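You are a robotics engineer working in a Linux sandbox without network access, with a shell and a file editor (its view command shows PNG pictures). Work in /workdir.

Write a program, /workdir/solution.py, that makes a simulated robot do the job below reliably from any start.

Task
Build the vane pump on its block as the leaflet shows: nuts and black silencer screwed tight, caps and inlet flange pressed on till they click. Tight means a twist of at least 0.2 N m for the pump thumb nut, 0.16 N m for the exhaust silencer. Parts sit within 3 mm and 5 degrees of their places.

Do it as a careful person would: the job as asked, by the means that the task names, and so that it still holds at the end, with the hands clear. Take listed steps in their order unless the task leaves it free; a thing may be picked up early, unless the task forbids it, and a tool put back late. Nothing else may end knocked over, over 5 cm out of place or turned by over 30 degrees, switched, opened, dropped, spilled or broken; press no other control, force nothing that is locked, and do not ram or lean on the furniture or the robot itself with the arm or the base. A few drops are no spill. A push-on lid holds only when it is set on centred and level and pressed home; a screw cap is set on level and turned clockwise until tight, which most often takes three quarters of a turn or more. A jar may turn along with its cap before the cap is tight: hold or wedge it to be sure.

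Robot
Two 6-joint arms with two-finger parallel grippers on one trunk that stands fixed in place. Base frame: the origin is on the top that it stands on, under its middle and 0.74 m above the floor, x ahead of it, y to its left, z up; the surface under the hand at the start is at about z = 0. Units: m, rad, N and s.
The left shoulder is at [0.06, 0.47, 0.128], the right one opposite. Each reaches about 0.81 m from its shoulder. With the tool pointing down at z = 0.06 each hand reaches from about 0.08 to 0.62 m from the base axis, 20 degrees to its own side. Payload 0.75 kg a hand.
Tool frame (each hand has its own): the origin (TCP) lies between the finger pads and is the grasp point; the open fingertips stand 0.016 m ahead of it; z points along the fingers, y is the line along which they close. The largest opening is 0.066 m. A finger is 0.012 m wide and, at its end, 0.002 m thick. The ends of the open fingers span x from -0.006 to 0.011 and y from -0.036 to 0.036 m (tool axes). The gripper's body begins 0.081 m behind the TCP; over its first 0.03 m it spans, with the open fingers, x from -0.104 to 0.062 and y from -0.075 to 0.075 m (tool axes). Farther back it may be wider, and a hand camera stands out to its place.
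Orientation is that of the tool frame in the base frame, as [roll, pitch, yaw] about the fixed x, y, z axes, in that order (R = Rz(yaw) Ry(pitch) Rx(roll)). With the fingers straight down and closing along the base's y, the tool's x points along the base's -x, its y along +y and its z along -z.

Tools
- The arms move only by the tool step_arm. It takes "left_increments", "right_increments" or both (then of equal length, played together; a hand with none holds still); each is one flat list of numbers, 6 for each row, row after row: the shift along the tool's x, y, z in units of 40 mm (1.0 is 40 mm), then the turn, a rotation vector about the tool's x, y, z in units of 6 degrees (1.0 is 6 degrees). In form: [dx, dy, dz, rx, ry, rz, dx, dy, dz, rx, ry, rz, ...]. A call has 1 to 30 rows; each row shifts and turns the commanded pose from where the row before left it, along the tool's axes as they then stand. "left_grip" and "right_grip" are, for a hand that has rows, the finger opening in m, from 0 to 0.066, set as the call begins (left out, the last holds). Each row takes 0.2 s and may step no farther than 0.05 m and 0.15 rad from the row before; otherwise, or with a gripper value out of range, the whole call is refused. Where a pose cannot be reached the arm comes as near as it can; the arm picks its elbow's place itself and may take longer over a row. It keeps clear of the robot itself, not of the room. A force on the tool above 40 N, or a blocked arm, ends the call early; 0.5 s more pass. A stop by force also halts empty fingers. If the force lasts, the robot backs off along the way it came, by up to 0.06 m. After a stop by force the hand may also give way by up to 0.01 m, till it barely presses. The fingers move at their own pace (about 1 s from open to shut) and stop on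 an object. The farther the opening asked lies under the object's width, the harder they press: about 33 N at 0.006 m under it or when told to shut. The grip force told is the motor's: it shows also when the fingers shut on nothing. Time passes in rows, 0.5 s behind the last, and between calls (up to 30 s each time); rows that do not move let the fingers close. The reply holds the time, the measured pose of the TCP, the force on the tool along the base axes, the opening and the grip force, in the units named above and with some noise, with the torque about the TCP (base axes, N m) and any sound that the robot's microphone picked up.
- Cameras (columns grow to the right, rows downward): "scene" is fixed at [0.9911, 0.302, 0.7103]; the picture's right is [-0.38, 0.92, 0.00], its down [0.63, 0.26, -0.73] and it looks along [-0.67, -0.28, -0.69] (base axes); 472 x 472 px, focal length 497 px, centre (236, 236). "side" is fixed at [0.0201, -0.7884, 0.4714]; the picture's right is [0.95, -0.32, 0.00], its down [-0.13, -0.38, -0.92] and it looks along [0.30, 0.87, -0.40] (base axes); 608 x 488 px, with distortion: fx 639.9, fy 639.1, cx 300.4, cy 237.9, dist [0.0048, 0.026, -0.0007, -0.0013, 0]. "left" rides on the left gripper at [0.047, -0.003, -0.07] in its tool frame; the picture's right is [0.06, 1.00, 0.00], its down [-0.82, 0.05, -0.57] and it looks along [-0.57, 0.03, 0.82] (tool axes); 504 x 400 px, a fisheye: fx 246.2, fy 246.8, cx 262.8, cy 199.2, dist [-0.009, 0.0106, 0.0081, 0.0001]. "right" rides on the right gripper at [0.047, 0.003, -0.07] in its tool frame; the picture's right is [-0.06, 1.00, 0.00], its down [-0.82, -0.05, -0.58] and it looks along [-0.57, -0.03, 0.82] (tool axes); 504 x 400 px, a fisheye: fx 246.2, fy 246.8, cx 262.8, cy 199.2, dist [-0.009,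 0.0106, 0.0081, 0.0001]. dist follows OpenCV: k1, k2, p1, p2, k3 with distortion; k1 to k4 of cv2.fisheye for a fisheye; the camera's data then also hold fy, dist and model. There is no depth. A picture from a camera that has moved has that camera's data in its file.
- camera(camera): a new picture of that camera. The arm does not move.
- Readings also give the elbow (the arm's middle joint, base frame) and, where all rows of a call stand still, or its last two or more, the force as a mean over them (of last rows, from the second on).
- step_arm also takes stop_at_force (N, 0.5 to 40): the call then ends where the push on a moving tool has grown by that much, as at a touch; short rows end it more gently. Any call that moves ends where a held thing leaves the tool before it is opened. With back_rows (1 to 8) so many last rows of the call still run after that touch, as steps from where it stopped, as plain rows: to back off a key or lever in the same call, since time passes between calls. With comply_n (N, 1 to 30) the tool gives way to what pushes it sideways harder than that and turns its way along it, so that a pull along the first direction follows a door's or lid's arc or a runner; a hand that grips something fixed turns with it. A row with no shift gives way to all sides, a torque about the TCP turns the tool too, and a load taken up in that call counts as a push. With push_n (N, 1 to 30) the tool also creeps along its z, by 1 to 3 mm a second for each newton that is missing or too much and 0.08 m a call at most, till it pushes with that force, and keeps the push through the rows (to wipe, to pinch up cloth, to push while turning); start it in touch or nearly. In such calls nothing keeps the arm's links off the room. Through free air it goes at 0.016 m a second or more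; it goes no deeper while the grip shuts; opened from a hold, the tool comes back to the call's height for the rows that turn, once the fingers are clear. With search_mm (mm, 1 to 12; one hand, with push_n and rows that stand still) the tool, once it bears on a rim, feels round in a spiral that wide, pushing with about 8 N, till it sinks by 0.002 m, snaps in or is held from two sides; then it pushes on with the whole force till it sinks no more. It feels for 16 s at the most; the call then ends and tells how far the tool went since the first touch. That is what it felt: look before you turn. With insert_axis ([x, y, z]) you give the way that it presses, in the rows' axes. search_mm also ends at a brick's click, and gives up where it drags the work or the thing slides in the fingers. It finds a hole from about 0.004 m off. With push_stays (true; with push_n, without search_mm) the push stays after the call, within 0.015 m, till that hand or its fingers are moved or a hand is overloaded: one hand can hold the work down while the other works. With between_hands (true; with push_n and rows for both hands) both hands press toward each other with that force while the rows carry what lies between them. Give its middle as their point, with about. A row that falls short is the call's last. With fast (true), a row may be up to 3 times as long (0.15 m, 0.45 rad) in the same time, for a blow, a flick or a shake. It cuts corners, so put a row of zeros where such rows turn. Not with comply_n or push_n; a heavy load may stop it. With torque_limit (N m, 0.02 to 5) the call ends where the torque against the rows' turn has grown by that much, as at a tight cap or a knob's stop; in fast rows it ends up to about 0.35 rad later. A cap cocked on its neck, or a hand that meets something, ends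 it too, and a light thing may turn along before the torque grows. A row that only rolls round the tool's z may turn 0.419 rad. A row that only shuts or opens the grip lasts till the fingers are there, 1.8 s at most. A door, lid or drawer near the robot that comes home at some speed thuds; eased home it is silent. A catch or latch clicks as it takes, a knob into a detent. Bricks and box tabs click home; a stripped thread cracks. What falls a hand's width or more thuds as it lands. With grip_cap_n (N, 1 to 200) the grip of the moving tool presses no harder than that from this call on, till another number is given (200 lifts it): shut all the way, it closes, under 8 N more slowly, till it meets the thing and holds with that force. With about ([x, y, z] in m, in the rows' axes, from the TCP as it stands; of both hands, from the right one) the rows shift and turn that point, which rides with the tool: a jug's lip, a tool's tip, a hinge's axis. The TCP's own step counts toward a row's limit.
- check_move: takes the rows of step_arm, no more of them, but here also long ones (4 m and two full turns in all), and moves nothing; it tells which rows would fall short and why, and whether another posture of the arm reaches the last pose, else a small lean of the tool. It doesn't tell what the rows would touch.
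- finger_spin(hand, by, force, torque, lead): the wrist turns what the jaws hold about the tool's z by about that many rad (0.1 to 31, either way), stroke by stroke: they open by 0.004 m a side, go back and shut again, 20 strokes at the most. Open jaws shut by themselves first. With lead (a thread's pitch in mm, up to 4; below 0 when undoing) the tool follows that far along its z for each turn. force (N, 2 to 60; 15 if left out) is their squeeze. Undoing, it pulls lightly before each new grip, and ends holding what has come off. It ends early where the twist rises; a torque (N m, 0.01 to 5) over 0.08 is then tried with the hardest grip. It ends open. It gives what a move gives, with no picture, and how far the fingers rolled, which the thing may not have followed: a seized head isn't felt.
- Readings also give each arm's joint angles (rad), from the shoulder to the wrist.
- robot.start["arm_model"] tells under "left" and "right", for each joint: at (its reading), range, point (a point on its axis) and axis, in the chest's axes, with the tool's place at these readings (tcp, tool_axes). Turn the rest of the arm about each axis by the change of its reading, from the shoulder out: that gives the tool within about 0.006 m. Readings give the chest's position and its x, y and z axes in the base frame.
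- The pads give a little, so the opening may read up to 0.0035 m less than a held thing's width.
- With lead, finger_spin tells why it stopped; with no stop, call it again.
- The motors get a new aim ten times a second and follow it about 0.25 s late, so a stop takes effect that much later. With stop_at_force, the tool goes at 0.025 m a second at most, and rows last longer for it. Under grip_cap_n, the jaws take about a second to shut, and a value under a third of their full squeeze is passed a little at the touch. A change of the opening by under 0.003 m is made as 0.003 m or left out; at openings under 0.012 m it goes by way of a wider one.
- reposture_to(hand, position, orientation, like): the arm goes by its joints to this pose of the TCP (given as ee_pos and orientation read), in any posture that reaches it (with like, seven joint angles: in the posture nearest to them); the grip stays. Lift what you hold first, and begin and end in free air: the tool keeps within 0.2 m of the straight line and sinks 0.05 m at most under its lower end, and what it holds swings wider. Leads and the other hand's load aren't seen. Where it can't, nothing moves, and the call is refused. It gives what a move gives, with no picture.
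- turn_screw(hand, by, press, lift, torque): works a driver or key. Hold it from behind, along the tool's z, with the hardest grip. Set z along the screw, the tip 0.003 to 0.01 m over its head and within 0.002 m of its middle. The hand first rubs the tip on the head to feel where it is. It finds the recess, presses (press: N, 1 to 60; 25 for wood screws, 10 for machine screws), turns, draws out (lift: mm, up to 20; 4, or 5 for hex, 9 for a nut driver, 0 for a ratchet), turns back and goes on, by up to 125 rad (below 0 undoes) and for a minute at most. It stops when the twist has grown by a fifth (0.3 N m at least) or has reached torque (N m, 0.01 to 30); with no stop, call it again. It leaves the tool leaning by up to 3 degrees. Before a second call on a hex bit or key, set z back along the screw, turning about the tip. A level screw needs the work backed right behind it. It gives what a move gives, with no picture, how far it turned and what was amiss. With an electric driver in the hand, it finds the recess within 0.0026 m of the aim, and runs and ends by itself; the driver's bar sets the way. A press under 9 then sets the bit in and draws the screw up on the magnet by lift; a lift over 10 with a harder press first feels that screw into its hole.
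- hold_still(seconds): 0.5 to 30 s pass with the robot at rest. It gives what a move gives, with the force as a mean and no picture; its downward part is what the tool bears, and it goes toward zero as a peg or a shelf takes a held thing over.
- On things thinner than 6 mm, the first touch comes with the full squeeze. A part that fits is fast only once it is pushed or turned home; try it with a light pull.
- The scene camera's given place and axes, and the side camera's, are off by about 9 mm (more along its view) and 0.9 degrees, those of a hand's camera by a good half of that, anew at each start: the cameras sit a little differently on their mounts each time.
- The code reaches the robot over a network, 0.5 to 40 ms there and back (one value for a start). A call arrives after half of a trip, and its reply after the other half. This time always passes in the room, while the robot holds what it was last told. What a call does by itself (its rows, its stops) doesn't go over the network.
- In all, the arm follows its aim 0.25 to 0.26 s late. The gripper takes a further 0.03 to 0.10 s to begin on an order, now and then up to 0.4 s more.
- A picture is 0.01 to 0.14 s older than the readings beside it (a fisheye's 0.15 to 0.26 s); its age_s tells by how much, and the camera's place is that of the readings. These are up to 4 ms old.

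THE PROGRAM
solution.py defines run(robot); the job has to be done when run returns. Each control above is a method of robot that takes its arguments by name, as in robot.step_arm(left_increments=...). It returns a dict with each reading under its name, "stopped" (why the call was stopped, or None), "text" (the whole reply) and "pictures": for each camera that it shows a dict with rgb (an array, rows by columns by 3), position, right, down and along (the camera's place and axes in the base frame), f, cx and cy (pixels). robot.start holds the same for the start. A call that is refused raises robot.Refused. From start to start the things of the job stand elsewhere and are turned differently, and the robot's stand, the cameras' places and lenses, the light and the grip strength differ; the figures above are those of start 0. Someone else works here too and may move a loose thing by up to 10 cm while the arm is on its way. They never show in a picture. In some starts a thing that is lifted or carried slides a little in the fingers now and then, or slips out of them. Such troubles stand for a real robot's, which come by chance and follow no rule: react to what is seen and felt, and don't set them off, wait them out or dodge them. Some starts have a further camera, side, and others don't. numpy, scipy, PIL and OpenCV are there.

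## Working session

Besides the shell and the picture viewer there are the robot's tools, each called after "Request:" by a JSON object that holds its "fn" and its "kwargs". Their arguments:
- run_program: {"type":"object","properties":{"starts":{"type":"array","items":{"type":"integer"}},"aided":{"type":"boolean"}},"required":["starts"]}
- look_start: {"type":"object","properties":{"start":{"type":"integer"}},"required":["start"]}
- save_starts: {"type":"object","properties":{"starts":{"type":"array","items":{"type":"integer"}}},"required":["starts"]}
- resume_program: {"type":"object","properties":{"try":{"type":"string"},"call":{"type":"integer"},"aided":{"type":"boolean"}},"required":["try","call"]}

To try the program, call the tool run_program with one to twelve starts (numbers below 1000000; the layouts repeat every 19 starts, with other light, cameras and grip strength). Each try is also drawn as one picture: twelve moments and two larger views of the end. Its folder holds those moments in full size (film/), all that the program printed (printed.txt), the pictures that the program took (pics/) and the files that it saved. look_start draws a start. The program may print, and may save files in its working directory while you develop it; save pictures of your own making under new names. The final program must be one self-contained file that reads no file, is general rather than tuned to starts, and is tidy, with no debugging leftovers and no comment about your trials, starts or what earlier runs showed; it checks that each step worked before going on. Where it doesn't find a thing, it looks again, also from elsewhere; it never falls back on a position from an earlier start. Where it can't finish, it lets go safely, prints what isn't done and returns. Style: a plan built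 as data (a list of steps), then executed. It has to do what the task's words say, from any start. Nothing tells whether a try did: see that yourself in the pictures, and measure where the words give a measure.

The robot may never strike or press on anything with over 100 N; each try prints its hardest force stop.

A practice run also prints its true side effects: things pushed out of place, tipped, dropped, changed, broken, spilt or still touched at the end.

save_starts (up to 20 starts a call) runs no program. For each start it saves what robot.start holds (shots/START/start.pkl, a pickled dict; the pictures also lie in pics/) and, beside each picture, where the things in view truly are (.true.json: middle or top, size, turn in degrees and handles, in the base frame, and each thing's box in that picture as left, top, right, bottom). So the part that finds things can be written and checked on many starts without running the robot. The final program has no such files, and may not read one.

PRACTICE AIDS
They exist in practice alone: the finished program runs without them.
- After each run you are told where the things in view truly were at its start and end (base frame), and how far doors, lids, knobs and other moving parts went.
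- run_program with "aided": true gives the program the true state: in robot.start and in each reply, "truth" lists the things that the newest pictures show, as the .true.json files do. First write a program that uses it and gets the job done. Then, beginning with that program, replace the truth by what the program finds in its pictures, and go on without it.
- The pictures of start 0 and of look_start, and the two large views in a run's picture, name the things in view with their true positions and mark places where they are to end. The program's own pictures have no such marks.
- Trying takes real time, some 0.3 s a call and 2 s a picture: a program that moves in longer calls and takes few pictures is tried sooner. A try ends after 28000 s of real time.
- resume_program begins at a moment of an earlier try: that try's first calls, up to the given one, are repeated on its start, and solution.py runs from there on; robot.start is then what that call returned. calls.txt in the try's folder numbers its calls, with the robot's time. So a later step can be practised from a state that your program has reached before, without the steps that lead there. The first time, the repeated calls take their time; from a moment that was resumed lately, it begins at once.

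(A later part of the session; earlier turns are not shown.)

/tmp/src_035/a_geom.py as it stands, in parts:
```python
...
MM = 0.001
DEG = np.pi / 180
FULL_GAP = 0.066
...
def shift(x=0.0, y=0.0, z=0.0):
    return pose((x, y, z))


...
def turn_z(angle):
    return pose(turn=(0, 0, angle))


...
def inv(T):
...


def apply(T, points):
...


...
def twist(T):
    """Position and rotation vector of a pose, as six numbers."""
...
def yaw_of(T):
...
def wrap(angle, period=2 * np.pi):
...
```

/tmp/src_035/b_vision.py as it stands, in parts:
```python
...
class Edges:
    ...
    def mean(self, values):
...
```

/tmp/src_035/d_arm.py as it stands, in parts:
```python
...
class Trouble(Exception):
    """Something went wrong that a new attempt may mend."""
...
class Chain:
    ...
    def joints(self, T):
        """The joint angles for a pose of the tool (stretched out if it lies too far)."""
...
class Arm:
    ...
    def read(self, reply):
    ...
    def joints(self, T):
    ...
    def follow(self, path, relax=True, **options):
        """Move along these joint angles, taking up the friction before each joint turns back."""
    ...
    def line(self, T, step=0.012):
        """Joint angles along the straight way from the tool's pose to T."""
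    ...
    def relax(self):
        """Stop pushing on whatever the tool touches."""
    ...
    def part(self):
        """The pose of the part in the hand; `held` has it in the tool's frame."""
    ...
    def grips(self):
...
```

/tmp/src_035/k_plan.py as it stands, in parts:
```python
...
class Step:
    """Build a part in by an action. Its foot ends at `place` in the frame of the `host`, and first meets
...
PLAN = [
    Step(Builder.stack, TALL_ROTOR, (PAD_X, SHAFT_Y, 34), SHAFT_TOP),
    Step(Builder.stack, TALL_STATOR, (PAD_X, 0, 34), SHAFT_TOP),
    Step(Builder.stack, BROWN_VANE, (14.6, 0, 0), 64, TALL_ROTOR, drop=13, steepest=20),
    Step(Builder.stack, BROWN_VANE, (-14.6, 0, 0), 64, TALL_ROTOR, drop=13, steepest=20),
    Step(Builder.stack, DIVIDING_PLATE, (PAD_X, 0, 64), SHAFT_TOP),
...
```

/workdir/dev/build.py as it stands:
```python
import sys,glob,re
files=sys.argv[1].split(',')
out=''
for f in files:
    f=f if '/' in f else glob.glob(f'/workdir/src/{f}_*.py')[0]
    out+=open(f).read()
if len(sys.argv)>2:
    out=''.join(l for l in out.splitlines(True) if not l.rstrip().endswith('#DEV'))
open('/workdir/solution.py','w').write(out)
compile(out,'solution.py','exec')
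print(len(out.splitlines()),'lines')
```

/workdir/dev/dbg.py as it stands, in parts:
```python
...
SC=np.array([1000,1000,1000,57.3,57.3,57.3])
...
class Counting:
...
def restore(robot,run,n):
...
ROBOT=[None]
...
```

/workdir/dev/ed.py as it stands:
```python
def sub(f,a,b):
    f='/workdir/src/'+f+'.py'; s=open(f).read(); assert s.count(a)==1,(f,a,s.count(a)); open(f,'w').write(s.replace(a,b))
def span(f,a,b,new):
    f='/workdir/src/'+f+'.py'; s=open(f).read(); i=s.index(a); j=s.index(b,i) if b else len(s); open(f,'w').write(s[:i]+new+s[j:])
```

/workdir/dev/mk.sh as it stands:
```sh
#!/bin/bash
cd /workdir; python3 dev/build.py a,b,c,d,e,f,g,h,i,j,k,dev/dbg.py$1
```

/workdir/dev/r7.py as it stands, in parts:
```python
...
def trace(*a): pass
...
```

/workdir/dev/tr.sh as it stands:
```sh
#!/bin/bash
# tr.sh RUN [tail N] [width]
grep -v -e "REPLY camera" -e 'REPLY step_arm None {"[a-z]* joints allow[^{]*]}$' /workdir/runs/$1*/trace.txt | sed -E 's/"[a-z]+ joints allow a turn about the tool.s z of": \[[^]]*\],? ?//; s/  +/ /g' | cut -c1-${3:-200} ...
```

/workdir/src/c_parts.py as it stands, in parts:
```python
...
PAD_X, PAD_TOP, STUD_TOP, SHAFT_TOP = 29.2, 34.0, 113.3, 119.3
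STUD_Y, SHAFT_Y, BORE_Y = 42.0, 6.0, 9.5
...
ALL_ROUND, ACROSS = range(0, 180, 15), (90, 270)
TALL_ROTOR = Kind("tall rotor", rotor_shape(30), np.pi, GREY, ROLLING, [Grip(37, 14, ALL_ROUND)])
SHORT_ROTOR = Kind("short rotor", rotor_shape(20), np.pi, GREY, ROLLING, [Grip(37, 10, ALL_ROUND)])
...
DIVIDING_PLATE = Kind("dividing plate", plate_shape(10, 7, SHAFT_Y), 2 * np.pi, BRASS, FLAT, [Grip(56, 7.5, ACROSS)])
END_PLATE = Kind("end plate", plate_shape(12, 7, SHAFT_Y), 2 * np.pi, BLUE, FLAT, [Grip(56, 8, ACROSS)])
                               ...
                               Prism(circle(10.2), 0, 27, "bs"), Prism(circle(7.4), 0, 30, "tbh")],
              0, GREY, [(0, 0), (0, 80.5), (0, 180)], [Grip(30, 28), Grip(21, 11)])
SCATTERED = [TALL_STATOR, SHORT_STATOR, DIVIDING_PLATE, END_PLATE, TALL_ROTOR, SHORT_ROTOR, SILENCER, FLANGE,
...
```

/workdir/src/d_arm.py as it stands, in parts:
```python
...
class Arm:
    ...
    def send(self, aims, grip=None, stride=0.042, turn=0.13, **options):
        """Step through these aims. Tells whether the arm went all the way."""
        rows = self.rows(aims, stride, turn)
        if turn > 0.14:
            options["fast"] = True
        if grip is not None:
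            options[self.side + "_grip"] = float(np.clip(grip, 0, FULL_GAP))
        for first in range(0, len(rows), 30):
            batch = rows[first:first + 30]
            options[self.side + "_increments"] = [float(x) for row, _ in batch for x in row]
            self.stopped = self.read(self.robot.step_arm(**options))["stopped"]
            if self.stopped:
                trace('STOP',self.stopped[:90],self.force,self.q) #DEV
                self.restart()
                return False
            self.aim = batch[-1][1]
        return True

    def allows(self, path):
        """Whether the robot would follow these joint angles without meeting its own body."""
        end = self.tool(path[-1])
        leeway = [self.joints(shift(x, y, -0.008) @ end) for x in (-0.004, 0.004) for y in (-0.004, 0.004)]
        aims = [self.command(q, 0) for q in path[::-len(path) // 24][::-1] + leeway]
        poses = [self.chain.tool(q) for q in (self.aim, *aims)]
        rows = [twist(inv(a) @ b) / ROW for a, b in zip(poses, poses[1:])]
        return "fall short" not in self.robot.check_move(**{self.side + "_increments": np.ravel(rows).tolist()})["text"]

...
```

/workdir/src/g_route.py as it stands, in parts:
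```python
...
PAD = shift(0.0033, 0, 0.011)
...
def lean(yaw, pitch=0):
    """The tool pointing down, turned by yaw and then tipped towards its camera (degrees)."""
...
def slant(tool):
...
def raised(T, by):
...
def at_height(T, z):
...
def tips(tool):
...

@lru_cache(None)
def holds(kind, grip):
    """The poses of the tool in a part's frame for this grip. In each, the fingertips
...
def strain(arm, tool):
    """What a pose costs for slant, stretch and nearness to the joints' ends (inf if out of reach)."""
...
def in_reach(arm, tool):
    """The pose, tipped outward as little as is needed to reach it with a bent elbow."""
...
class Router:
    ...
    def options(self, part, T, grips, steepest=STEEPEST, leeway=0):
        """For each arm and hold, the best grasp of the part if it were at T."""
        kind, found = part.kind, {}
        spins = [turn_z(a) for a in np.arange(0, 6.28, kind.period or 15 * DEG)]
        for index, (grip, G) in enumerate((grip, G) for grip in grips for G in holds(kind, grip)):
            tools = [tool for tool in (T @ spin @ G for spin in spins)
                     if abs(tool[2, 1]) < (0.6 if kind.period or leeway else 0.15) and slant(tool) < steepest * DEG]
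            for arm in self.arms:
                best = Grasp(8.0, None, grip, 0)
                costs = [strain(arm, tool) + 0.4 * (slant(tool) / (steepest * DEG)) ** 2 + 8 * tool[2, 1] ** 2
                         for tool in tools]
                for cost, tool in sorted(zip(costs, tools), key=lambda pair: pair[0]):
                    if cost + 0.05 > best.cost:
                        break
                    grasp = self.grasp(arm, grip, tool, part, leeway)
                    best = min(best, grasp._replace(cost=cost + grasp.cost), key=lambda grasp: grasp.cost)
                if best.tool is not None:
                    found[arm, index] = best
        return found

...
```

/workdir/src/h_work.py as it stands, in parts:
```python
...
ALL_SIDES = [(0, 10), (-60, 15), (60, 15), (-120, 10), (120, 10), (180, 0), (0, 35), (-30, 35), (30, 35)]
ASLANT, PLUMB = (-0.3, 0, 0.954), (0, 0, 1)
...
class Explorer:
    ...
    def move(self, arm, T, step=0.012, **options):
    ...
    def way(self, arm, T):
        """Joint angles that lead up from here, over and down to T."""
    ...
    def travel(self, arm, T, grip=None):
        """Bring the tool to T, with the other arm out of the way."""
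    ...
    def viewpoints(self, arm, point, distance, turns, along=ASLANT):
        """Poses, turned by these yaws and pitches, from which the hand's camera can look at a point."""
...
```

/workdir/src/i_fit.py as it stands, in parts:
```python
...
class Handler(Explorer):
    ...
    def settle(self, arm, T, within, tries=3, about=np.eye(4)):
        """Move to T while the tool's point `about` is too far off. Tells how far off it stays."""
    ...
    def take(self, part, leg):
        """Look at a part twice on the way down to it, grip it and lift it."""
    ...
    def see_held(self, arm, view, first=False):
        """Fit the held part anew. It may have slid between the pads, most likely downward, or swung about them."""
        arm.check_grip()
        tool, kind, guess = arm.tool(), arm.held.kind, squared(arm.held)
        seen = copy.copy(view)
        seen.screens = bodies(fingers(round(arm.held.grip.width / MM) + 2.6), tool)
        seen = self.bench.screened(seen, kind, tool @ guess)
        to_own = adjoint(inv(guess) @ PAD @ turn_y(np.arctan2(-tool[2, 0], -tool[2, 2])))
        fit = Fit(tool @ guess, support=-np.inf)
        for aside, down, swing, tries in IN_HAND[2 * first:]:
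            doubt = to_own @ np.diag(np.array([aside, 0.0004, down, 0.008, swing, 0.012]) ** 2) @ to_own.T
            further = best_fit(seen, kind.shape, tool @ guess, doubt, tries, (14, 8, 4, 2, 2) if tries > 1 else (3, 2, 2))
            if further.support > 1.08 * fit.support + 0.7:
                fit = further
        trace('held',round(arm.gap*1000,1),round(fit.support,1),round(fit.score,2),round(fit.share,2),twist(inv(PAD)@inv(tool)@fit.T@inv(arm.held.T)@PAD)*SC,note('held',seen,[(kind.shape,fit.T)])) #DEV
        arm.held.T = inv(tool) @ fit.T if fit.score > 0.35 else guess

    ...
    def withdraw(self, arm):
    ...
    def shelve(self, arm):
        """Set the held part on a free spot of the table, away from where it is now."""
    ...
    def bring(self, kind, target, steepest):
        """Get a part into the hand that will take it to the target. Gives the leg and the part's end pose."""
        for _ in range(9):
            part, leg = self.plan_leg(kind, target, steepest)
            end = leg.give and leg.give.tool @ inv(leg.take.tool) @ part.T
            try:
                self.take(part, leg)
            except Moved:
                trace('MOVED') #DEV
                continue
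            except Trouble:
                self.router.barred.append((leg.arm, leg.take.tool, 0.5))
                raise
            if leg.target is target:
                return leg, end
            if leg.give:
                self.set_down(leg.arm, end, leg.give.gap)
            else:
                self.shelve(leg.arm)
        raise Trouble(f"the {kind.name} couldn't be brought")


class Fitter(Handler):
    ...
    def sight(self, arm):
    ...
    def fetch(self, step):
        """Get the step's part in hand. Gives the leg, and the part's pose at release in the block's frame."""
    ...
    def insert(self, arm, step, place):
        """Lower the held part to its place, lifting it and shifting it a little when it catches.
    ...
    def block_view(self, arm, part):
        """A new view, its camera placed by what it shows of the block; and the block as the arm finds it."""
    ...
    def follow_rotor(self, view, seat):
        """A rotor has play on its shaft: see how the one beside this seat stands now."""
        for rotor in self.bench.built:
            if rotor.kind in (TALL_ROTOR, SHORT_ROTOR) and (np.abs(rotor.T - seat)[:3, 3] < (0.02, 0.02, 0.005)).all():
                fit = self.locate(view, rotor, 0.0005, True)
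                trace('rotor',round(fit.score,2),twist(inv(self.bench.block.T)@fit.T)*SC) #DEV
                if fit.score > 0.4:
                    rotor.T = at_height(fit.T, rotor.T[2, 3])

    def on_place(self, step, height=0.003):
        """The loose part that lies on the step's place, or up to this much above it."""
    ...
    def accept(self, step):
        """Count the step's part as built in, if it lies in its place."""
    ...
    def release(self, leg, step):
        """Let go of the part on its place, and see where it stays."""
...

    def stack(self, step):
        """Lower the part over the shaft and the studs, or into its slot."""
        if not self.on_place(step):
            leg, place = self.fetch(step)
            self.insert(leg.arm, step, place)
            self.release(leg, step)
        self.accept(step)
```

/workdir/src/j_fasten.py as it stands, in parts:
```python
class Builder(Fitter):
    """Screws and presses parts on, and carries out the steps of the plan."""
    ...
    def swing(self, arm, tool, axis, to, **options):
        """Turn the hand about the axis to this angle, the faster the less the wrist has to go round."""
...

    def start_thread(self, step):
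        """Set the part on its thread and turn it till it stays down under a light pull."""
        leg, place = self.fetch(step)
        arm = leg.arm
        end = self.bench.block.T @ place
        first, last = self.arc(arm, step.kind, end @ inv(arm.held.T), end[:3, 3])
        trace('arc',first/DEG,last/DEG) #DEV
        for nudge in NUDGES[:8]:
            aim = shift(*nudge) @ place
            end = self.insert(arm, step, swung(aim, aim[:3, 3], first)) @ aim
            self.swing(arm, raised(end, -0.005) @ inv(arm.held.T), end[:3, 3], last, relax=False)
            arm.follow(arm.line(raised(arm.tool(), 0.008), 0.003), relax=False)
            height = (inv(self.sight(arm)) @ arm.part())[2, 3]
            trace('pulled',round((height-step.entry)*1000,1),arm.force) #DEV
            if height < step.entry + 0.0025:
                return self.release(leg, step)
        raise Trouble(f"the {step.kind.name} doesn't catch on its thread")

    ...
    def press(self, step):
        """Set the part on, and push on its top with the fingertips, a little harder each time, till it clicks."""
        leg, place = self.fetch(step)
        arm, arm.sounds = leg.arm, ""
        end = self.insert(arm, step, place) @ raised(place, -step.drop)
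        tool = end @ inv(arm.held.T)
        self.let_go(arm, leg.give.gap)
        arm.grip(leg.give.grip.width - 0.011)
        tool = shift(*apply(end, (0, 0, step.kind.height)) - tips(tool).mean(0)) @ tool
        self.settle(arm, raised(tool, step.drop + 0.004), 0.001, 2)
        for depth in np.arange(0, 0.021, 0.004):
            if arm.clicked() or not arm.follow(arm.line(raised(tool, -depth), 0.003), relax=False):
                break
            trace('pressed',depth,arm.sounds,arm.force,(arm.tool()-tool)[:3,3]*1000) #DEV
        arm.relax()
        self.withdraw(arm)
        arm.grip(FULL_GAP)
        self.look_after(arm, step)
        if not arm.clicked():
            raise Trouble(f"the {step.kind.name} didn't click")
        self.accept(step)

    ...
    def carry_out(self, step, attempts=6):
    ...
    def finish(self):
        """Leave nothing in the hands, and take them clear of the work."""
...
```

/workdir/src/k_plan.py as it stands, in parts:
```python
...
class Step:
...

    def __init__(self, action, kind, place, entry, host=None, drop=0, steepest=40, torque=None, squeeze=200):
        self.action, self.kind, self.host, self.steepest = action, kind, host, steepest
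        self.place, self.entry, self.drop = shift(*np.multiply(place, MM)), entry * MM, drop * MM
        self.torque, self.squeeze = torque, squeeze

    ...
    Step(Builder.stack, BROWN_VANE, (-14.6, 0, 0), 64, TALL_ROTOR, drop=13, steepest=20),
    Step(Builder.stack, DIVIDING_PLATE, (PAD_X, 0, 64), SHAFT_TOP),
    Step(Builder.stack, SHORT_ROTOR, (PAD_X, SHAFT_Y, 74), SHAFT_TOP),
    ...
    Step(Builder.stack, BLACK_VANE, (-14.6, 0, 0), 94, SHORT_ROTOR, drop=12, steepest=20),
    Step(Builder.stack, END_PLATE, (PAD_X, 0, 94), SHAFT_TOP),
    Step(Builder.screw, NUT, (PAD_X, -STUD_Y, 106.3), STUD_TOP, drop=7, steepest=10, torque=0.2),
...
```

```bash
cd /workdir; cp -r src /tmp/src_036; cat > /tmp/e1.py <<'E'
exec(open('/workdir/dev/ed.py').read())
sub('d_arm','''            self.stopped = self.read(self.robot.step_arm(**options))["stopped"]
''','''            reply = self.read(self.robot.step_arm(**options))
            self.stopped = reply["stopped"] or ("out of reach" if "out of reach" in reply["text"] else None)
''')
sub('d_arm','''        leeway = [self.joints(shift(x, y, -0.008) @ end) for x in (-0.004, 0.004) for y in (-0.004, 0.004)]''',
'''        leeway = [self.joints(shift(x, y, -0.01) @ end) for x in (-0.006, 0.006) for y in (-0.006, 0.006)]''')
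sub('d_arm','''        return "fall short" not in self.robot.check_move(''','''        return "body" not in self.robot.check_move(''')
sub('c_parts','[(0, 0), (0, 80.5), (0, 180)]','[(0, 0), (0, 80.5), (0, 180), (0, 90)]')
sub('g_route','''@lru_cache(None)
def holds''','''def tips_on(point, tool):
    """The tool, turned as it is, with the middle between its fingertips on a point."""
    return shift(*point - apply(tool, (PAD[0, 3], 0, 0.016))) @ tool


@lru_cache(None)
def holds''')
sub('j_fasten','''        tool = shift(*apply(end, (0, 0, step.kind.height)) - tips(tool).mean(0)) @ tool
''','''        tool = tips_on(apply(end, (0, 0, step.kind.height)), tool)
''')
sub('j_fasten','''        for arm in self.arms:
            if arm.held and arm.grips():
                self.shelve(arm)
            elif arm.held:''','''        self.router.barred = [bar for bar in self.router.barred if bar[-1] < np.inf]
        for arm in self.arms:
            if arm.held and arm.grips():
                self.shelve(arm)
            elif arm.held:''')
sub('i_fit','leg.take.tool, 0.5))','leg.take.tool, 1.0))')
sub('j_fasten','''    def start_thread(self, step):''','''    def askew(self, arm, rotor, seat):
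        """How far a rotor is turned from its seat, as seen from above."""
        top = apply(seat, (0, 0, rotor.kind.height))
        for T in self.viewpoints(arm, top, 0.17, [(yaw, 0) for yaw, _ in ALL_SIDES], PLUMB):
            self.travel(arm, T, FULL_GAP)
            if self.follow_rotor(self.block_view(arm, rotor)[0], seat):
                trace('TRUE',true_yaws()) #DEV
                return wrap(yaw_of(inv(seat) @ rotor.T), np.pi)
        raise Trouble(f"the {rotor.kind.name} can't be seen")

    def straighten(self, step):
        """Turn a rotor back with the fingertips on its top, if its vanes have turned it within its play."""
        rotor = next(thing for thing in self.bench.built if thing.kind is step.kind)
        seat, top = self.bench.block.T @ step.place, apply(step.place, (0, 0, step.kind.height))
        arm, tool = min(product(self.arms, (tips_on(top, lean(*turn)) for turn in product(ACROSS, (0, 10, -10)))),
                        key=lambda way: strain(way[0], self.bench.block.T @ way[1]))
        for _ in range(4):
            askew = self.askew(arm, rotor, seat)
            trace('askew',round(askew/DEG,2),arm.side,slant(tool)/DEG) #DEV
            askew-=WIGGLE.pop()*DEG if WIGGLE else 0 #DEV
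            if abs(askew) < DEG:
                return
            self.travel(arm, in_reach(arm, raised(self.bench.block.T @ tool, 0.065)), 0.026)
            block = self.block_view(arm, rotor)[1]
            self.move(arm, raised(block @ tool, 0.008), 0.008)
            self.settle(arm, raised(block @ tool, 0.004), 0.001, 2)
            arm.follow(arm.line(raised(block @ tool, -0.005), 0.003), relax=False)
            trace('on rotor',arm.force,(arm.tool()-block@tool)[:3,3]*1000,yaw_of(arm.tool()@inv(block@tool))/DEG) #DEV
            self.swing(arm, raised(block @ tool, -0.005), apply(block, top), -askew, relax=False)
            trace('swung',arm.force,(arm.tool()-block@tool)[:3,3]*1000,yaw_of(arm.tool()@inv(block@tool))/DEG) #DEV
            arm.relax()
            self.withdraw(arm)
        raise Trouble(f"the {step.kind.name} stays askew")

    def start_thread(self, step):''')
sub('i_fit','''        """A rotor has play on its shaft: see how the one beside this seat stands now."""''','''        """A rotor has play on its shaft: see how the one beside this seat stands now. Tells whether it shows."""''')
sub('i_fit','''                    rotor.T = at_height(fit.T, rotor.T[2, 3])
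''','''                    rotor.T = at_height(fit.T, rotor.T[2, 3])
                return fit.score > 0.4
''')
sub('k_plan','''    Step(Builder.stack, DIVIDING_PLATE''','''    Step(Builder.straighten, TALL_ROTOR, (PAD_X, SHAFT_Y, 34)),
    Step(Builder.stack, DIVIDING_PLATE''')
sub('k_plan','''    Step(Builder.stack, END_PLATE''','''    Step(Builder.straighten, SHORT_ROTOR, (PAD_X, SHAFT_Y, 74)),
    Step(Builder.stack, END_PLATE''')
sub('k_plan','place, entry, host=None','place, entry=0, host=None')
E
python3 /tmp/e1.py; cat >> dev/dbg.py <<'E'
WIGGLE=[]
def true_yaws():
    return [(t['name'][:7],t.get('yaw'),t.get('tilt')) for t in (ROBOT[0].truth or []) if ('rotor' in t['name'] or 'vane' in t['name'] or 'block' in t['name']) and t.get('centre',[0,0,1])[2]>0.03 ]
E
python3 dev/r7.py 2>&1 | tail -3 &
sleep 1; ls runs/036_start237/ck; wait
```

```text
1026.pkl
1092.pkl
110.pkl
151.pkl
186.pkl
225.pkl
267.pkl
306.pkl
343.pkl
373.pkl
408.pkl
443.pkl
629.pkl
71.pkl
818.pkl
986.pkl
inlet flange [-0.99  0.    0.17] l36/45(0.5,0.8)>r0/0(0.0,0.0) 25
inlet flange [-0.  0. -1.] l38/52(0.5,1.2)>l45/45(0.9,0.8)>l0/0(0.0,0.0) 25
inlet flange [-1.  0.  0.] l45/45(0.9,0.8)>l0/0(0.0,0.0) 24
```

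```bash
cd /workdir; cat > dev/z1.py <<'E'

def run(robot):
    robot=ROBOT[0]=Counting(robot)
    F=restore(robot,'036_start237',408)
    step=PLAN[10]; print(step)
    F.carry_out(step)
    for w in (-4,3.5,-2.5):
        trace('WIGGLE',w); WIGGLE.append(w); F.carry_out(step)
    F.finish()
E
dev/mk.sh ,dev/z1.py; sed -n 405,410p runs/036_start237/calls.txt | cut -c1-200
```

```text
2159 lines
405 800.3 s step_arm
406 806.8 s step_arm
407 811.3 s step_arm
408 811.4 s camera
409 812.1 s check_move
410 812.1 s check_move
```

Request:
{"fn": "resume_program", "kwargs": {"try": "036_start237", "call": 408, "aided": true}}

```text
start 237: the program ran to its end; ended at 1843 s after 384 calls; force stops 0; side effects: none; picture: runs/037_start237/film.png
truly, at the start (base frame, m): tall rotor middle [0.389, 0.095, 0.015], turned -93.0 degrees; tall stator middle [0.241, 0.212, 0.015], turned 32.0 degrees; dividing plate middle [0.417, 0.247, 0.005], turned 95.0 degrees; short rotor middle [0.223, -0.197, 0.01], turned 82.0 degrees; short stator middle [0.3, -0.416, 0.01], turned -158.0 degrees; end plate middle [0.273, -0.304, 0.006], turned 29.0 degrees; brown vane middle [0.24, 0.004, 0.019], turned -90.0 degrees; brown vane middle [0.24, -0.032, 0.019], turned -90.0 degrees; black vane middle [0.24, -0.068, 0.014], turned -90.0 degrees; black vane middle [0.24, -0.104, 0.014], turned -90.0 degrees; pump thumb nut middle [0.422, -0.183, 0.009], turned 62.0 degrees; pump thumb nut middle [0.556, -0.37, 0.009], turned 178.0 degrees; shaft cap middle [0.166, -0.066, 0.009], turned 111.0 degrees; inlet flange middle [0.465, 0.09, 0.015], turned -138.0 degrees; ballast cap middle [0.083, -0.013, 0.009], turned -153.0 degrees; exhaust silencer middle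 [0.503, -0.033, 0.016], turned -155.0 degrees
truly, at the end (base frame, m): tall rotor middle [0.39, -0.044, 0.049], turned -90.0 degrees; tall stator middle [0.389, -0.05, 0.049], turned -90.0 degrees; dividing plate middle [0.39, -0.05, 0.069], turned -90.0 degrees; short rotor middle [0.39, -0.044, 0.084], turned 90.0 degrees; short stator middle [0.39, -0.051, 0.084], turned -90.0 degrees; end plate middle [0.273, -0.304, 0.006], turned 29.0 degrees; brown vane middle [0.375, -0.044, 0.049], turned 90.0 degrees; brown vane middle [0.405, -0.044, 0.049], turned -92.0 degrees; black vane middle [0.404, -0.043, 0.084], turned -89.0 degrees; black vane middle [0.375, -0.044, 0.084], turned 92.0 degrees; pump thumb nut middle [0.422, -0.183, 0.009], turned 62.0 degrees; pump thumb nut middle [0.556, -0.37, 0.009], turned 178.0 degrees; shaft cap middle [0.166, -0.066, 0.009], turned 111.0 degrees; inlet flange middle [0.465, 0.09, 0.015], turned -138.0 degrees; ballast cap middle [0.083, -0.013, 0.009], turned -153.0 degrees; exhaust silencer middle [0.503, -0.033, 0.016], turned -155.0 degrees
straighten the short rotor
straighten the short rotor: the short rotor stays askew
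straighten the short rotor: the short rotor stays askew
straighten the short rotor: the short rotor stays askew
straighten the short rotor: the short rotor stays askew
straighten the short rotor: the short rotor stays askew
```

```bash
cd /workdir; dev/tr.sh 037_start237 400 200 | grep -v "block\|settle" | head -90
```

```text
[410] rotor 0.94 [29.27 5.61 75.39 0.04 -0.03 5.25]
[410] TRUE [('tall ro', -90.0, 0), ('short r', 95.0, 0), ('brown v', 90.0, 0), ('brown v', -92.0, 0), ('black v', -89.0, 0), ('black v', 99.0, 0)]
[410] askew 5.25 right 10.000000000000012
[415] on rotor [ 8.7 11.7 13.6] [0.58 0.96 1.79] 0.020047106887347288
[416] swung [12.1 12.1 15.8] [0.72 1.85 1.59] -5.02931159257206
[422] rotor 0.93 [29.42 6.2 75.8 0.02 -0.03 2.85]
[422] TRUE [('tall ro', -90.0, 0), ('short r', 92.0, 0), ('brown v', 90.0, 0), ('brown v', -92.0, 0), ('black v', -89.0, 0), ('black v', 92.0, 0)]
[422] askew 2.85 right 10.000000000000012
[427] on rotor [ 7.7 7.4 19.6] [-0.07 0.33 2.1 ] -0.12926602682798413
[428] swung [ 8.8 8.8 18.3] [0.34 0.74 1.84] -2.7472329722457847
[434] rotor 0.94 [29.48 6.38 75.99 0.01 -0.03 2.49]
[434] TRUE [('tall ro', -90.0, 0), ('short r', 92.0, 0), ('brown v', 90.0, 0), ('brown v', -92.0, 0), ('black v', -89.0, 0), ('black v', 92.0, 0)]
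[434] askew 2.49 right 10.000000000000012
[440] on rotor [ 6.3 7.1 18. ] [ 0.74 -0.16 2.24] -0.24310589218721218
[441] swung [ 7.8 8. 18.5] [1.24 0.06 2.3 ] -2.377735644642606
[447] rotor 0.94 [29.47 6.43 75.9 0.01 -0.03 2.37]
[447] TRUE [('tall ro', -90.0, 0), ('short r', 92.0, 0), ('brown v', 90.0, 0), ('brown v', -92.0, 0), ('black v', -89.0, 0), ('black v', 92.0, 0)]
[447] askew 2.37 right 10.000000000000012
[453] on rotor [ 7. 9.3 18.4] [0.75 0.01 1.85] -0.20740249801491892
[454] swung [ 7.8 8.9 18.1] [1.15 0.21 1.83] -2.073418116031482
[457] TROUBLE the short rotor stays askew
[461] rotor 0.94 [29.48 6.45 75.97 0. -0.03 2.33]
[461] TRUE [('tall ro', -90.0, 0), ('short r', 92.0, 0), ('brown v', 90.0, 0), ('brown v', -92.0, 0), ('black v', -89.0, 0), ('black v', 92.0, 0)]
[461] askew 2.33 right 10.000000000000012
[468] on rotor [ 7.8 8.1 18.8] [ 0.33 -0.85 2.28] -0.09173998982220014
[469] swung [ 7.7 6.2 18.5] [ 0.94 -0.46 2.04] -2.2910637818821376
[475] rotor 0.93 [29.53 6.46 76.03 0. -0.03 2.33]
[475] TRUE [('tall ro', -90.0, 0), ('short r', 92.0, 0), ('brown v', 90.0, 0), ('brown v', -92.0, 0), ('black v', -89.0, 0), ('black v', 92.0, 0)]
[475] askew 2.33 right 10.000000000000012
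[482] on rotor [ 4. 3.9 13.9] [ 0.72 -0.5 2.08] -0.09478945064566294
[483] swung [-1.4 -2.9 9.3] [ 0.92 -0.8 2.07] -2.0621054371713687
[489] rotor 0.95 [29.55 6.48 75.78 -0. -0.03 2.05]
[489] TRUE [('tall ro', -90.0, 0), ('short r', 92.0, 0), ('brown v', 90.0, 0), ('brown v', -92.0, 0), ('black v', -89.0, 0), ('black v', 92.0, 0)]
[489] askew 2.05 right 10.000000000000012
[496] on rotor [ 7. 8.5 18.1] [ 0.39 -0.94 1.68] -0.31705894284331126
[497] swung [ 7. 7. 16.3] [ 0.8 -0.73 1.75] -2.195176348389525
[503] rotor 0.93 [29.54 6.45 75.97 -0. -0.03 1.83]
[503] TRUE [('tall ro', -90.0, 0), ('short r', 92.0, 0), ('brown v', 90.0, 0), ('brown v', -92.0, 0), ('black v', -89.0, 0), ('black v', 92.0, 0)]
[503] askew 1.83 right 10.000000000000012
[510] on rotor [ 7. 7.6 16.9] [ 0.87 -0.48 2.72] -0.1277807082437897
[511] swung [ 8.9 8.2 17.6] [ 1.28 -0.26 2.79] -1.9496554958343375
[514] TROUBLE the short rotor stays askew
[518] rotor 0.93 [29.53 6.45 76.14 -0. -0.03 1.78]
[518] TRUE [('tall ro', -90.0, 0), ('short r', 92.0, 0), ('brown v', 90.0, 0), ('brown v', -92.0, 0), ('black v', -89.0, 0), ('black v', 92.0, 0)]
[518] askew 1.78 right 10.000000000000012
[524] on rotor [ 7.1 6.7 16.9] [ 0.19 -0.36 1.6 ] -0.11501609820589509
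[525] swung [ 8.7 9.3 17.1] [ 0.39 -0.65 1.57] -2.018485621296972
[531] rotor 0.94 [29.57 6.49 75.82 -0.01 -0.02 1.72]
[531] TRUE [('tall ro', -90.0, 0), ('short r', 92.0, 0), ('brown v', 90.0, 0), ('brown v', -92.0, 0), ('black v', -89.0, 0), ('black v', 92.0, 0)]
[531] askew 1.72 right 10.000000000000012
[538] on rotor [ 7.6 8. 18.3] [-0.11 -0.74 1.95] -0.08992312596216803
[539] swung [ 7.7 8.2 17.8] [ 0.29 -0.53 2.02] -1.5767275598033046
[545] rotor 0.94 [29.59 6.45 75.92 -0.01 -0.02 1.72]
[545] TRUE [('tall ro', -90.0, 0), ('short r', 92.0, 0), ('brown v', 90.0, 0), ('brown v', -92.0, 0), ('black v', -89.0, 0), ('black v', 92.0, 0)]
[545] askew 1.72 right 10.000000000000012
[551] on rotor [ 7. 7.6 19.3] [-0.14 -1.13 1.96] -0.18993260076125132
[552] swung [-10.6 -15.2 3.3] [ 0.26 -0.92 2.15] -1.6513696658243866
[558] rotor 0.94 [29.54 6.46 76.05 -0.01 -0.03 1.64]
[558] TRUE [('tall ro', -90.0, 0), ('short r', 92.0, 0), ('brown v', 90.0, 0), ('brown v', -92.0, 0), ('black v', -89.0, 0), ('black v', 92.0, 0)]
[558] askew 1.64 right 10.000000000000012
[565] on rotor [-3.9 -5.3 10.6] [ 0.16 -0.99 0.29] -0.2747124274983705
[566] swung [ 4.2 3.1 14.1] [ 0.36 -0.88 0.39] -1.7358889801347857
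[569] TROUBLE the short rotor stays askew
[573] rotor 0.93 [29.51 6.43 76. -0.01 -0.03 1.57]
[573] TRUE [('tall ro', -90.0, 0), ('short r', 92.0, 0), ('brown v', 90.0, 0), ('brown v', -92.0, 0), ('black v', -89.0, 0), ('black v', 92.0, 0)]
[573] askew 1.57 right 10.000000000000012
[579] on rotor [ 1.8 2.4 15.9] [-0.56 -1.65 2.05] 0.059993301750158254
[580] swung [ 5.8 6.8 15.2] [ 0.35 -0.64 2.11] -1.405316916690747
[586] rotor 0.94 [29.6 6.46 76.04 -0.01 -0.02 1.48]
[586] TRUE [('tall ro', -90.0, 0), ('short r', 92.0, 0), ('brown v', 90.0, 0), ('brown v', -92.0, 0), ('black v', -89.0, 0), ('black v', 92.0, 0)]
[586] askew 1.48 right 10.000000000000012
[593] on rotor [ 7.4 8.4 17.2] [-0.01 -1.71 1.96] -0.18979147163521723
[594] swung [ 8.5 7.4 19. ] [ 0.2 -1.7 2.02] -1.655164400484542
[600] rotor 0.94 [29.58 6.44 76.05 -0.02 -0.02 1.43]
[600] TRUE [('tall ro', -90.0, 0), ('short r', 91.0, 0), ('brown v', 90.0, 0), ('brown v', -92.0, 0), ('black v', -89.0, 0), ('black v', 92.0, 0)]
[600] askew 1.43 right 10.000000000000012
[607] on rotor [ 7.1 6.2 18.4] [-0.14 -2.25 1.98] -0.2734854106286097
[608] swung [-10.5 -14.6 4.8] [ 1.16 -0.54 2.53] -1.623230857502301
[614] rotor 0.93 [29.54 6.38 75.73 -0.02 -0.02 1.35]
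[614] TRUE [('tall ro', -90.0, 0), ('short r', 91.0, 0), ('brown v', 90.0, 0), ('brown v', -92.0, 0), ('black v', -89.0, 0), ('black v', 92.0, 0)]
[614] askew 1.35 right 10.000000000000012
[621] on rotor [ 8.2 8.7 17.4] [ 0.39 -1.19 2.06] -0.15714543746618873
[622] swung [ 7.8 6.8 17.8] [ 0.59 -1.19 2.05] -1.0675488903778871
[625] TROUBLE the short rotor stays askew
[629] rotor 0.94 [29.59 6.4 75.89 -0.02 -0.02 1.34]
[629] TRUE [('tall ro', -90.0, 0), ('short r', 91.0, 0), ('brown v', 90.0, 0), ('brown v', -92.0, 0), ('black v', -89.0, 0), ('black v', 92.0, 0)]
[629] askew 1.34 right 10.000000000000012
[636] on rotor [ 7.6 8.2 17.4] [ 1.11 -0.71 2.1 ] -0.27146868067589236
[637] swung [10.3 10.2 16.5] [ 1.21 -0.9 2.18] -1.5756055109953002
[643] rotor 0.94 [29.55 6.45 75.96 -0.02 -0.02 1.2 ]
```

```bash
cd /workdir; dev/tr.sh 037_start237 400 200 | grep -v "block\|settle\|on rotor\|askew" | sed -n '/^\[643\]/,$p' | sed -E "s/\('tall ro.*'short r', ([-0-9.]+), 0\).*'black v', ([-0-9.]+), 0\), \('black v', ([-0-9.]+), 0\)/\1 \2 \3/" | head -70
```

```text
[643] rotor 0.94 [29.55 6.45 75.96 -0.02 -0.02 1.2 ]
[643] TRUE [91.0 -89.0 92.0]
[651] swung [-3.6 -4.8 9.5] [ 0.37 -1.21 2.26] -1.2811445517508517
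[657] rotor 0.93 [29.61 6.55 76.21 -0.03 -0.02 1.28]
[657] TRUE [91.0 -89.0 92.0]
[665] swung [ 7.1 8. 18.8] [ 0.37 -0.89 2.33] -1.2392340614592363
[671] rotor 0.94 [29.61 6.43 76.03 -0.02 -0.02 1.13]
[671] TRUE [91.0 -89.0 92.0]
[679] swung [-11.1 -15.7 3.1] [-0.44 -2.02 2.19] -1.2139540582595243
[686] rotor 0.95 [29.62 6.46 76.07 -0.03 -0.02 1.11]
[686] TRUE [91.0 -89.0 92.0]
[694] swung [-3.8 -6.9 10. ] [ 0.99 -1.1 2.4 ] -1.2724671792907967
[700] rotor 0.95 [29.57 6.4 76.08 -0.03 -0.02 1.11]
[700] TRUE [91.0 -89.0 92.0]
[708] swung [ -9.5 -12.9 1.3] [ 1.38 -0.76 2.03] -1.3434366975658396
[714] rotor 0.94 [29.6 6.4 75.92 -0.03 -0.02 1.01]
[714] TRUE [91.0 -89.0 92.0]
[722] swung [-11.6 -16.1 5.9] [-0.8 -1.42 2.18] -1.0888600419142613
[728] rotor 0.94 [29.63 6.39 76.08 -0.03 -0.02 0.95]
[728] TRUE [91.0 -89.0 92.0]
[728] WIGGLE -4
[730] rotor 0.95 [29.61 6.39 75.82 -0.03 -0.02 0.95]
[730] TRUE [91.0 -89.0 92.0]
[738] swung [-5.3 -7.5 8.1] [ 0.72 -1.85 2.45] -5.09496276543581
[744] rotor 0.96 [29.22 6.16 75.76 -0.03 -0.03 0.8 ]
[744] TRUE [91.0 -89.0 92.0]
[744] WIGGLE 3.5
[746] rotor 0.96 [29.19 6.09 75.85 -0.03 -0.03 0.76]
[746] TRUE [91.0 -89.0 92.0]
[754] swung [-13.7 -17. -1.1] [-1.48 -2.52 2.08] 2.5940482573279158
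[760] rotor 0.94 [29.4 6.45 76.15 -0.04 -0.02 1.11]
[760] TRUE [91.0 -89.0 92.0]
[768] swung [-11. -14.6 3.4] [ 0.4 -1.86 2.61] -1.2494929229401839
[774] rotor 0.94 [29.53 6.52 76.37 -0.04 -0.02 0.57]
[774] TRUE [90.0 -89.0 92.0]
[774] WIGGLE -2.5
[776] rotor 0.95 [29.54 6.46 76.14 -0.04 -0.02 0.45]
[776] TRUE [90.0 -89.0 92.0]
[784] swung [4.4 4. 8. ] [ 2.12 -0.89 2.13] -3.168292325479378
[790] rotor 0.95 [29.43 6.33 76.21 -0.04 -0.02 -0.03]
[790] TRUE [90.0 -89.0 92.0]
```

```bash
cd /workdir; cat > dev/z2.py <<'E'

def run(robot):
    robot=ROBOT[0]=Counting(robot)
    F=self=restore(robot,'036_start237',408)
    step=PLAN[10]
    rotor = next(thing for thing in self.bench.built if thing.kind is step.kind)
    seat, top = self.bench.block.T @ step.place, apply(step.place, (0, 0, step.kind.height))
    arm=F.arms[1]
    was=F.askew(arm,rotor,seat)
    for gap,pitch,depth,ang in [(33,0,3,6),(33,0,3,6),(33,0,6,6),(33,0,6,6),(30,0,3,6),(30,0,3,6),(35,0,3,6),(35,0,3,6),(26,0,3,6),(33,0,3,15),(33,0,3,15),(26,0,3,20)]:
        tool=min((tips_on(top,lean(y,pitch)) for y in ACROSS),key=lambda T:strain(arm,F.bench.block.T@T))
        turn=-np.sign(was)*ang*DEG
        self.travel(arm, in_reach(arm, raised(self.bench.block.T @ tool, 0.065)), gap*MM)
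        block = self.block_view(arm, rotor)[1]
        self.move(arm, raised(block @ tool, 0.008), 0.008)
        self.settle(arm, raised(block @ tool, 0.004), 0.0007, 3)
        arm.follow(arm.line(raised(block @ tool, -depth*MM), 0.003), relax=False)
        a=(arm.tool()-block@tool)[:3,3]*1000
        self.swing(arm, raised(block @ tool, -depth*MM), apply(block, top), turn, relax=False)
        b=(arm.tool()-block@tool)[:3,3]*1000; g=arm.gap
        arm.relax(); self.withdraw(arm)
        now=F.askew(arm,rotor,seat)
        print(gap,round(g*1000,1),pitch,depth,round(turn/DEG),'|',round(was/DEG,1),'->',round(now/DEG,1),a,b,(inv(seat)@rotor.T)[:2,3]*1000,[t[1] for t in true_yaws()][-2:])
        was=now
    F.finish()
E
dev/mk.sh ,dev/z2.py
```

```text
2175 lines
```

Request:
{"fn": "resume_program", "kwargs": {"try": "036_start237", "call": 408, "aided": true}}

```text
start 237: the program ran to its end; ended at 1282 s after 174 calls; force stops 0; side effects: none; picture: runs/038_start237/film.png
truly, at the start (base frame, m): tall rotor middle [0.389, 0.095, 0.015], turned -93.0 degrees; tall stator middle [0.241, 0.212, 0.015], turned 32.0 degrees; dividing plate middle [0.417, 0.247, 0.005], turned 95.0 degrees; short rotor middle [0.223, -0.197, 0.01], turned 82.0 degrees; short stator middle [0.3, -0.416, 0.01], turned -158.0 degrees; end plate middle [0.273, -0.304, 0.006], turned 29.0 degrees; brown vane middle [0.24, 0.004, 0.019], turned -90.0 degrees; brown vane middle [0.24, -0.032, 0.019], turned -90.0 degrees; black vane middle [0.24, -0.068, 0.014], turned -90.0 degrees; black vane middle [0.24, -0.104, 0.014], turned -90.0 degrees; pump thumb nut middle [0.422, -0.183, 0.009], turned 62.0 degrees; pump thumb nut middle [0.556, -0.37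, 0.009], turned 178.0 degrees; shaft cap middle [0.166, -0.066, 0.009], turned 111.0 degrees; inlet flange middle [0.465, 0.09, 0.015], turned -138.0 degrees; ballast cap middle [0.083, -0.013, 0.009], turned -153.0 degrees; exhaust silencer middle [0.503, -0.033, 0.016], turned -155.0 degrees
truly, at the end (base frame, m): tall stator middle [0.389, -0.05, 0.049], turned -90.0 degrees; dividing plate middle [0.39, -0.051, 0.069], turned -90.0 degrees; short rotor middle [0.39, -0.044, 0.084], turned 85.0 degrees; short stator middle [0.39, -0.05, 0.084], turned -90.0 degrees; end plate middle [0.273, -0.304, 0.006], turned 29.0 degrees; black vane middle [0.404, -0.045, 0.084], turned -92.0 degrees; black vane middle [0.375, -0.043, 0.084], turned 89.0 degrees; pump thumb nut middle [0.422, -0.183, 0.009], turned 62.0 degrees; pump thumb nut middle [0.556, -0.37, 0.009], turned 178.0 degrees; shaft cap middle [0.166, -0.066, 0.009], turned 111.0 degrees; inlet flange middle [0.465, 0.09, 0.015], turned -138.0 degrees; ballast cap middle [0.083, -0.013, 0.009], turned -153.0 degrees; exhaust silencer middle [0.503, -0.033, 0.016], turned -155.0 degrees
33 33.1 0 3 -6 | 5.3 -> 4.6 [-0.81 -0.42  0.6 ] [0.48 0.9  0.98] [ 0.16 -0.12] [-89.0, 98.0]
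33 33.1 0 3 -6 | 4.6 -> 3.3 [ 0.03 -0.69 -0.83] [ 0.52 -1.16 -0.73] [0.27 0.19] [-89.0, 97.0]
33 33.1 0 6 -6 | 3.3 -> 3.0 [0.46 0.32 1.08] [ 0.84 -1.15  1.  ] [0.21 0.38] [-89.0, 97.0]
33 33.1 0 6 -6 | 3.0 -> 2.4 [ 0.37 -0.01  1.02] [ 1.95 -0.17  1.12] [0.26 0.44] [-89.0, 96.0]
30 30.2 0 3 -6 | 2.4 -> 0.4 [ 0.07 -0.21 -0.8 ] [ 0.66 -0.98 -0.7 ] [0.38 0.52] [-89.0, 95.0]
30 30.2 0 3 -6 | 0.4 -> -0.1 [ 0.14 -0.1   2.4 ] [ 1.33 -0.76  2.2 ] [0.4  0.44] [-89.0, 95.0]
35 34.8 0 3 6 | -0.1 -> -0.2 [ 0.44 -0.55  2.15] [ 0.45 -1.07  2.15] [0.2  0.13] [-89.0, 95.0]
35 35.1 0 3 6 | -0.2 -> -0.1 [0.38 0.48 1.16] [-0.41  1.56  0.94] [0.13 0.09] [-89.0, 95.0]
26 26.1 0 3 6 | -0.1 -> 1.6 [-0.52 -0.81  0.09] [-0.01  0.07  0.17] [0.06 0.16] [-89.0, 95.0]
33 33.1 0 3 -15 | 1.6 -> -4.4 [ 0.02 -0.35  0.63] [ 0.7  -1.19  0.45] [-0.16  0.18] [-92.0, 90.0]
33 33.1 0 3 15 | -4.4 -> -4.8 [-0.37 -0.12  1.89] [-2.41  2.71  1.73] [-0.13  0.02] [-92.0, 89.0]
26 26.1 0 3 20 | -4.8 -> -4.7 [ 0.82 -0.49  1.26] [-2.62  2.92  1.63] [-0.21 -0.1 ] [-92.0, 89.0]
```

```bash
cd /workdir; cat > /tmp/e2.py <<'E'
exec(open('/workdir/dev/ed.py').read())
span('j_fasten','    def askew(self','    def start_thread(self','')
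sub('i_fit',''' Tells whether it shows."""
        for rotor''','''"""
        for rotor''')
sub('i_fit','''                return fit.score > 0.4
''','')
sub('k_plan','''    Step(Builder.straighten, TALL_ROTOR, (PAD_X, SHAFT_Y, 34)),
''','')
sub('k_plan','''    Step(Builder.straighten, SHORT_ROTOR, (PAD_X, SHAFT_Y, 74)),
''','')
sub('k_plan','place, entry=0, host=None','place, entry, host=None')
sub('i_fit','''    def stack(self, step):''','''    def straighten(self, arm, block, place):
        """A vane may have turned its rotor on the shaft. Draw it back, past the middle by the play in the slot."""
        def aside():
            return (inv(block) @ arm.part())[1, 3] - SHAFT_Y * MM

        trace('aside',round(aside()*1000,2),true_yaws()) #DEV
        goal = -np.clip(0.5 * aside(), -0.0007, 0.0007)
        T = shift(place[0, 3], SHAFT_Y * MM + goal, place[2, 3] - 0.002) @ turn_z(np.pi * round(yaw_of(place) / np.pi))
        for _ in range(4):
            if abs(aside() - goal) < 0.0005:
                break
            self.move(arm, block @ T @ inv(arm.held.T))
            trace('drawn',round(goal*1000,2),round(aside()*1000,2)) #DEV

    def stack(self, step):''')
sub('i_fit','''            self.insert(leg.arm, step, place)
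            self.release''','''            block = self.insert(leg.arm, step, place)
            if step.host:
                self.straighten(leg.arm, block, place)
            self.release''')
sub('i_fit','if fit.score > 0.35 else guess','if fit.score > 0.35 and fit.share > 0.15 else guess')
sub('i_fit','''                trace('rotor',round(fit.score,2),twist(inv(self.bench.block.T)@fit.T)*SC) #DEV''','''                trace('rotor',round(fit.score,2),twist(inv(self.bench.block.T)@fit.T)*SC,true_yaws()) #DEV''')
E
python3 /tmp/e2.py; cat > dev/z3.py <<'E'

def run(robot):
    robot=ROBOT[0]=Counting(robot)
    F=self=restore(robot,'036_start237',343)
    step=PLAN[7]
    leg,place=F.fetch(step); arm=leg.arm
    ry=lambda:[t[1] for t in true_yaws() if t[0]=='short r']
    block=F.insert(arm,step,place)
    for push in [0,2,-2,1.2,-1.2,2,2,-2,-2,0.6,-0.6,1.5,-1.5,1,-1,0]:
        F.move(arm,block@shift(0,push*MM,-0.002)@place@inv(arm.held.T))
        block=F.sight(arm); a=(inv(block)@arm.part())[1,3]*1000-6; was=ry()
        n=robot.n
        F.straighten(arm,block,place); n=robot.n-n
        b=(inv(block)@arm.part())[1,3]*1000-6
        block=F.sight(arm)
        print(push,round(a,2),was,'->',n,round(b,2),round((inv(block)@arm.part())[1,3]*1000-6,2),ry())
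    F.release(leg,step); F.accept(step); print(true_yaws())
    F.carry_out(PLAN[8]); print(true_yaws())
    F.finish()
E
dev/mk.sh ,dev/z3.py
```

```text
2148 lines
```

Request:
{"fn": "resume_program", "kwargs": {"try": "036_start237", "call": 343, "aided": true}}

```text
start 237: the program ran to its end; ended at 908 s after 141 calls; force stops 0; side effects: none; picture: runs/039_start237/film.png
truly, at the start (base frame, m): tall rotor middle [0.389, 0.095, 0.015], turned -93.0 degrees; tall stator middle [0.241, 0.212, 0.015], turned 32.0 degrees; dividing plate middle [0.417, 0.247, 0.005], turned 95.0 degrees; short rotor middle [0.223, -0.197, 0.01], turned 82.0 degrees; short stator middle [0.3, -0.416, 0.01], turned -158.0 degrees; end plate middle [0.273, -0.304, 0.006], turned 29.0 degrees; brown vane middle [0.24, 0.004, 0.019], turned -90.0 degrees; brown vane middle [0.24, -0.032, 0.019], turned -90.0 degrees; black vane middle [0.24, -0.068, 0.014], turned -90.0 degrees; black vane middle [0.24, -0.104, 0.014], turned -90.0 degrees; pump thumb nut middle [0.422, -0.183, 0.009], turned 62.0 degrees; pump thumb nut middle [0.556, -0.37, 0.009], turned 178.0 degrees; shaft cap middle [0.166, -0.066, 0.009], turned 111.0 degrees; inlet flange middle [0.465, 0.09, 0.015], turned -138.0 degrees; ballast cap middle [0.083, -0.013, 0.009], turned -153.0 degrees; exhaust silencer middle [0.503, -0.033, 0.016], turned -155.0 degrees
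truly, at the end (base frame, m): tall rotor middle [0.39, -0.044, 0.049], turned -90.0 degrees; tall stator middle [0.389, -0.05, 0.049], turned -90.0 degrees; dividing plate middle [0.39, -0.051, 0.069], turned -90.0 degrees; short rotor middle [0.39, -0.044, 0.084], turned 91.0 degrees; short stator middle [0.39, -0.051, 0.084], turned -90.0 degrees; end plate middle [0.273, -0.304, 0.006], turned 29.0 degrees; brown vane middle [0.375, -0.044, 0.049], turned 90.0 degrees; brown vane middle [0.405, -0.044, 0.049], turned -92.0 degrees; black vane middle [0.404, -0.044, 0.084], turned -92.0 degrees; black vane middle [0.374, -0.044, 0.084], turned 91.0 degrees; pump thumb nut middle [0.422, -0.183, 0.009], turned 62.0 degrees; pump thumb nut middle [0.556, -0.37, 0.009], turned 178.0 degrees; shaft cap middle [0.166, -0.066, 0.009], turned 111.0 degrees; inlet flange middle [0.465, 0.09, 0.015], turned -138.0 degrees; ballast cap middle [0.083, -0.013, 0.009], turned -153.0 degrees; exhaust silencer middle [0.503, -0.033, 0.016], turned -155.0 degrees
0 0.31 [90.0] -> 0 0.31 0.21 [90.0]
2 1.67 [95.0] -> 1 -0.74 -0.58 [90.0]
-2 -1.26 [88.0] -> 1 1.02 1.0 [90.0]
1.2 1.02 [91.0] -> 1 -0.74 -0.57 [90.0]
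-1.2 -0.68 [90.0] -> 4 0.26 0.01 [90.0]
2 1.6 [94.0] -> 1 -0.66 -0.79 [90.0]
2 0.89 [91.0] -> 1 -0.29 -0.27 [90.0]
-2 -1.17 [89.0] -> 1 0.39 0.41 [90.0]
-2 -1.27 [86.0] -> 1 1.0 0.4 [90.0]
0.6 -0.0 [90.0] -> 0 -0.0 0.02 [90.0]
-0.6 -0.93 [89.0] -> 4 1.16 1.2 [93.0]
1.5 0.95 [93.0] -> 1 -0.39 -0.29 [90.0]
-1.5 -1.06 [90.0] -> 2 0.85 0.78 [91.0]
1 -0.07 [90.0] -> 0 -0.07 0.12 [90.0]
-1 -1.05 [89.0] -> 2 0.45 0.36 [90.0]
0 -0.53 [90.0] -> 1 0.48 0.43 [90.0]
[('tall ro', -90.0, 0), ('short r', 90.0, 0), ('brown v', 90.0, 0), ('brown v', -92.0, 0), ('black v', -92.0, 0)]
[('tall ro', -90.0, 0), ('short r', 91.0, 0), ('brown v', 90.0, 0), ('brown v', -92.0, 0), ('black v', -92.0, 0), ('black v', 91.0, 0)]
```

```bash
cd /workdir; dev/mk.sh; cp -r src /tmp/src_040
```

```text
2129 lines
```

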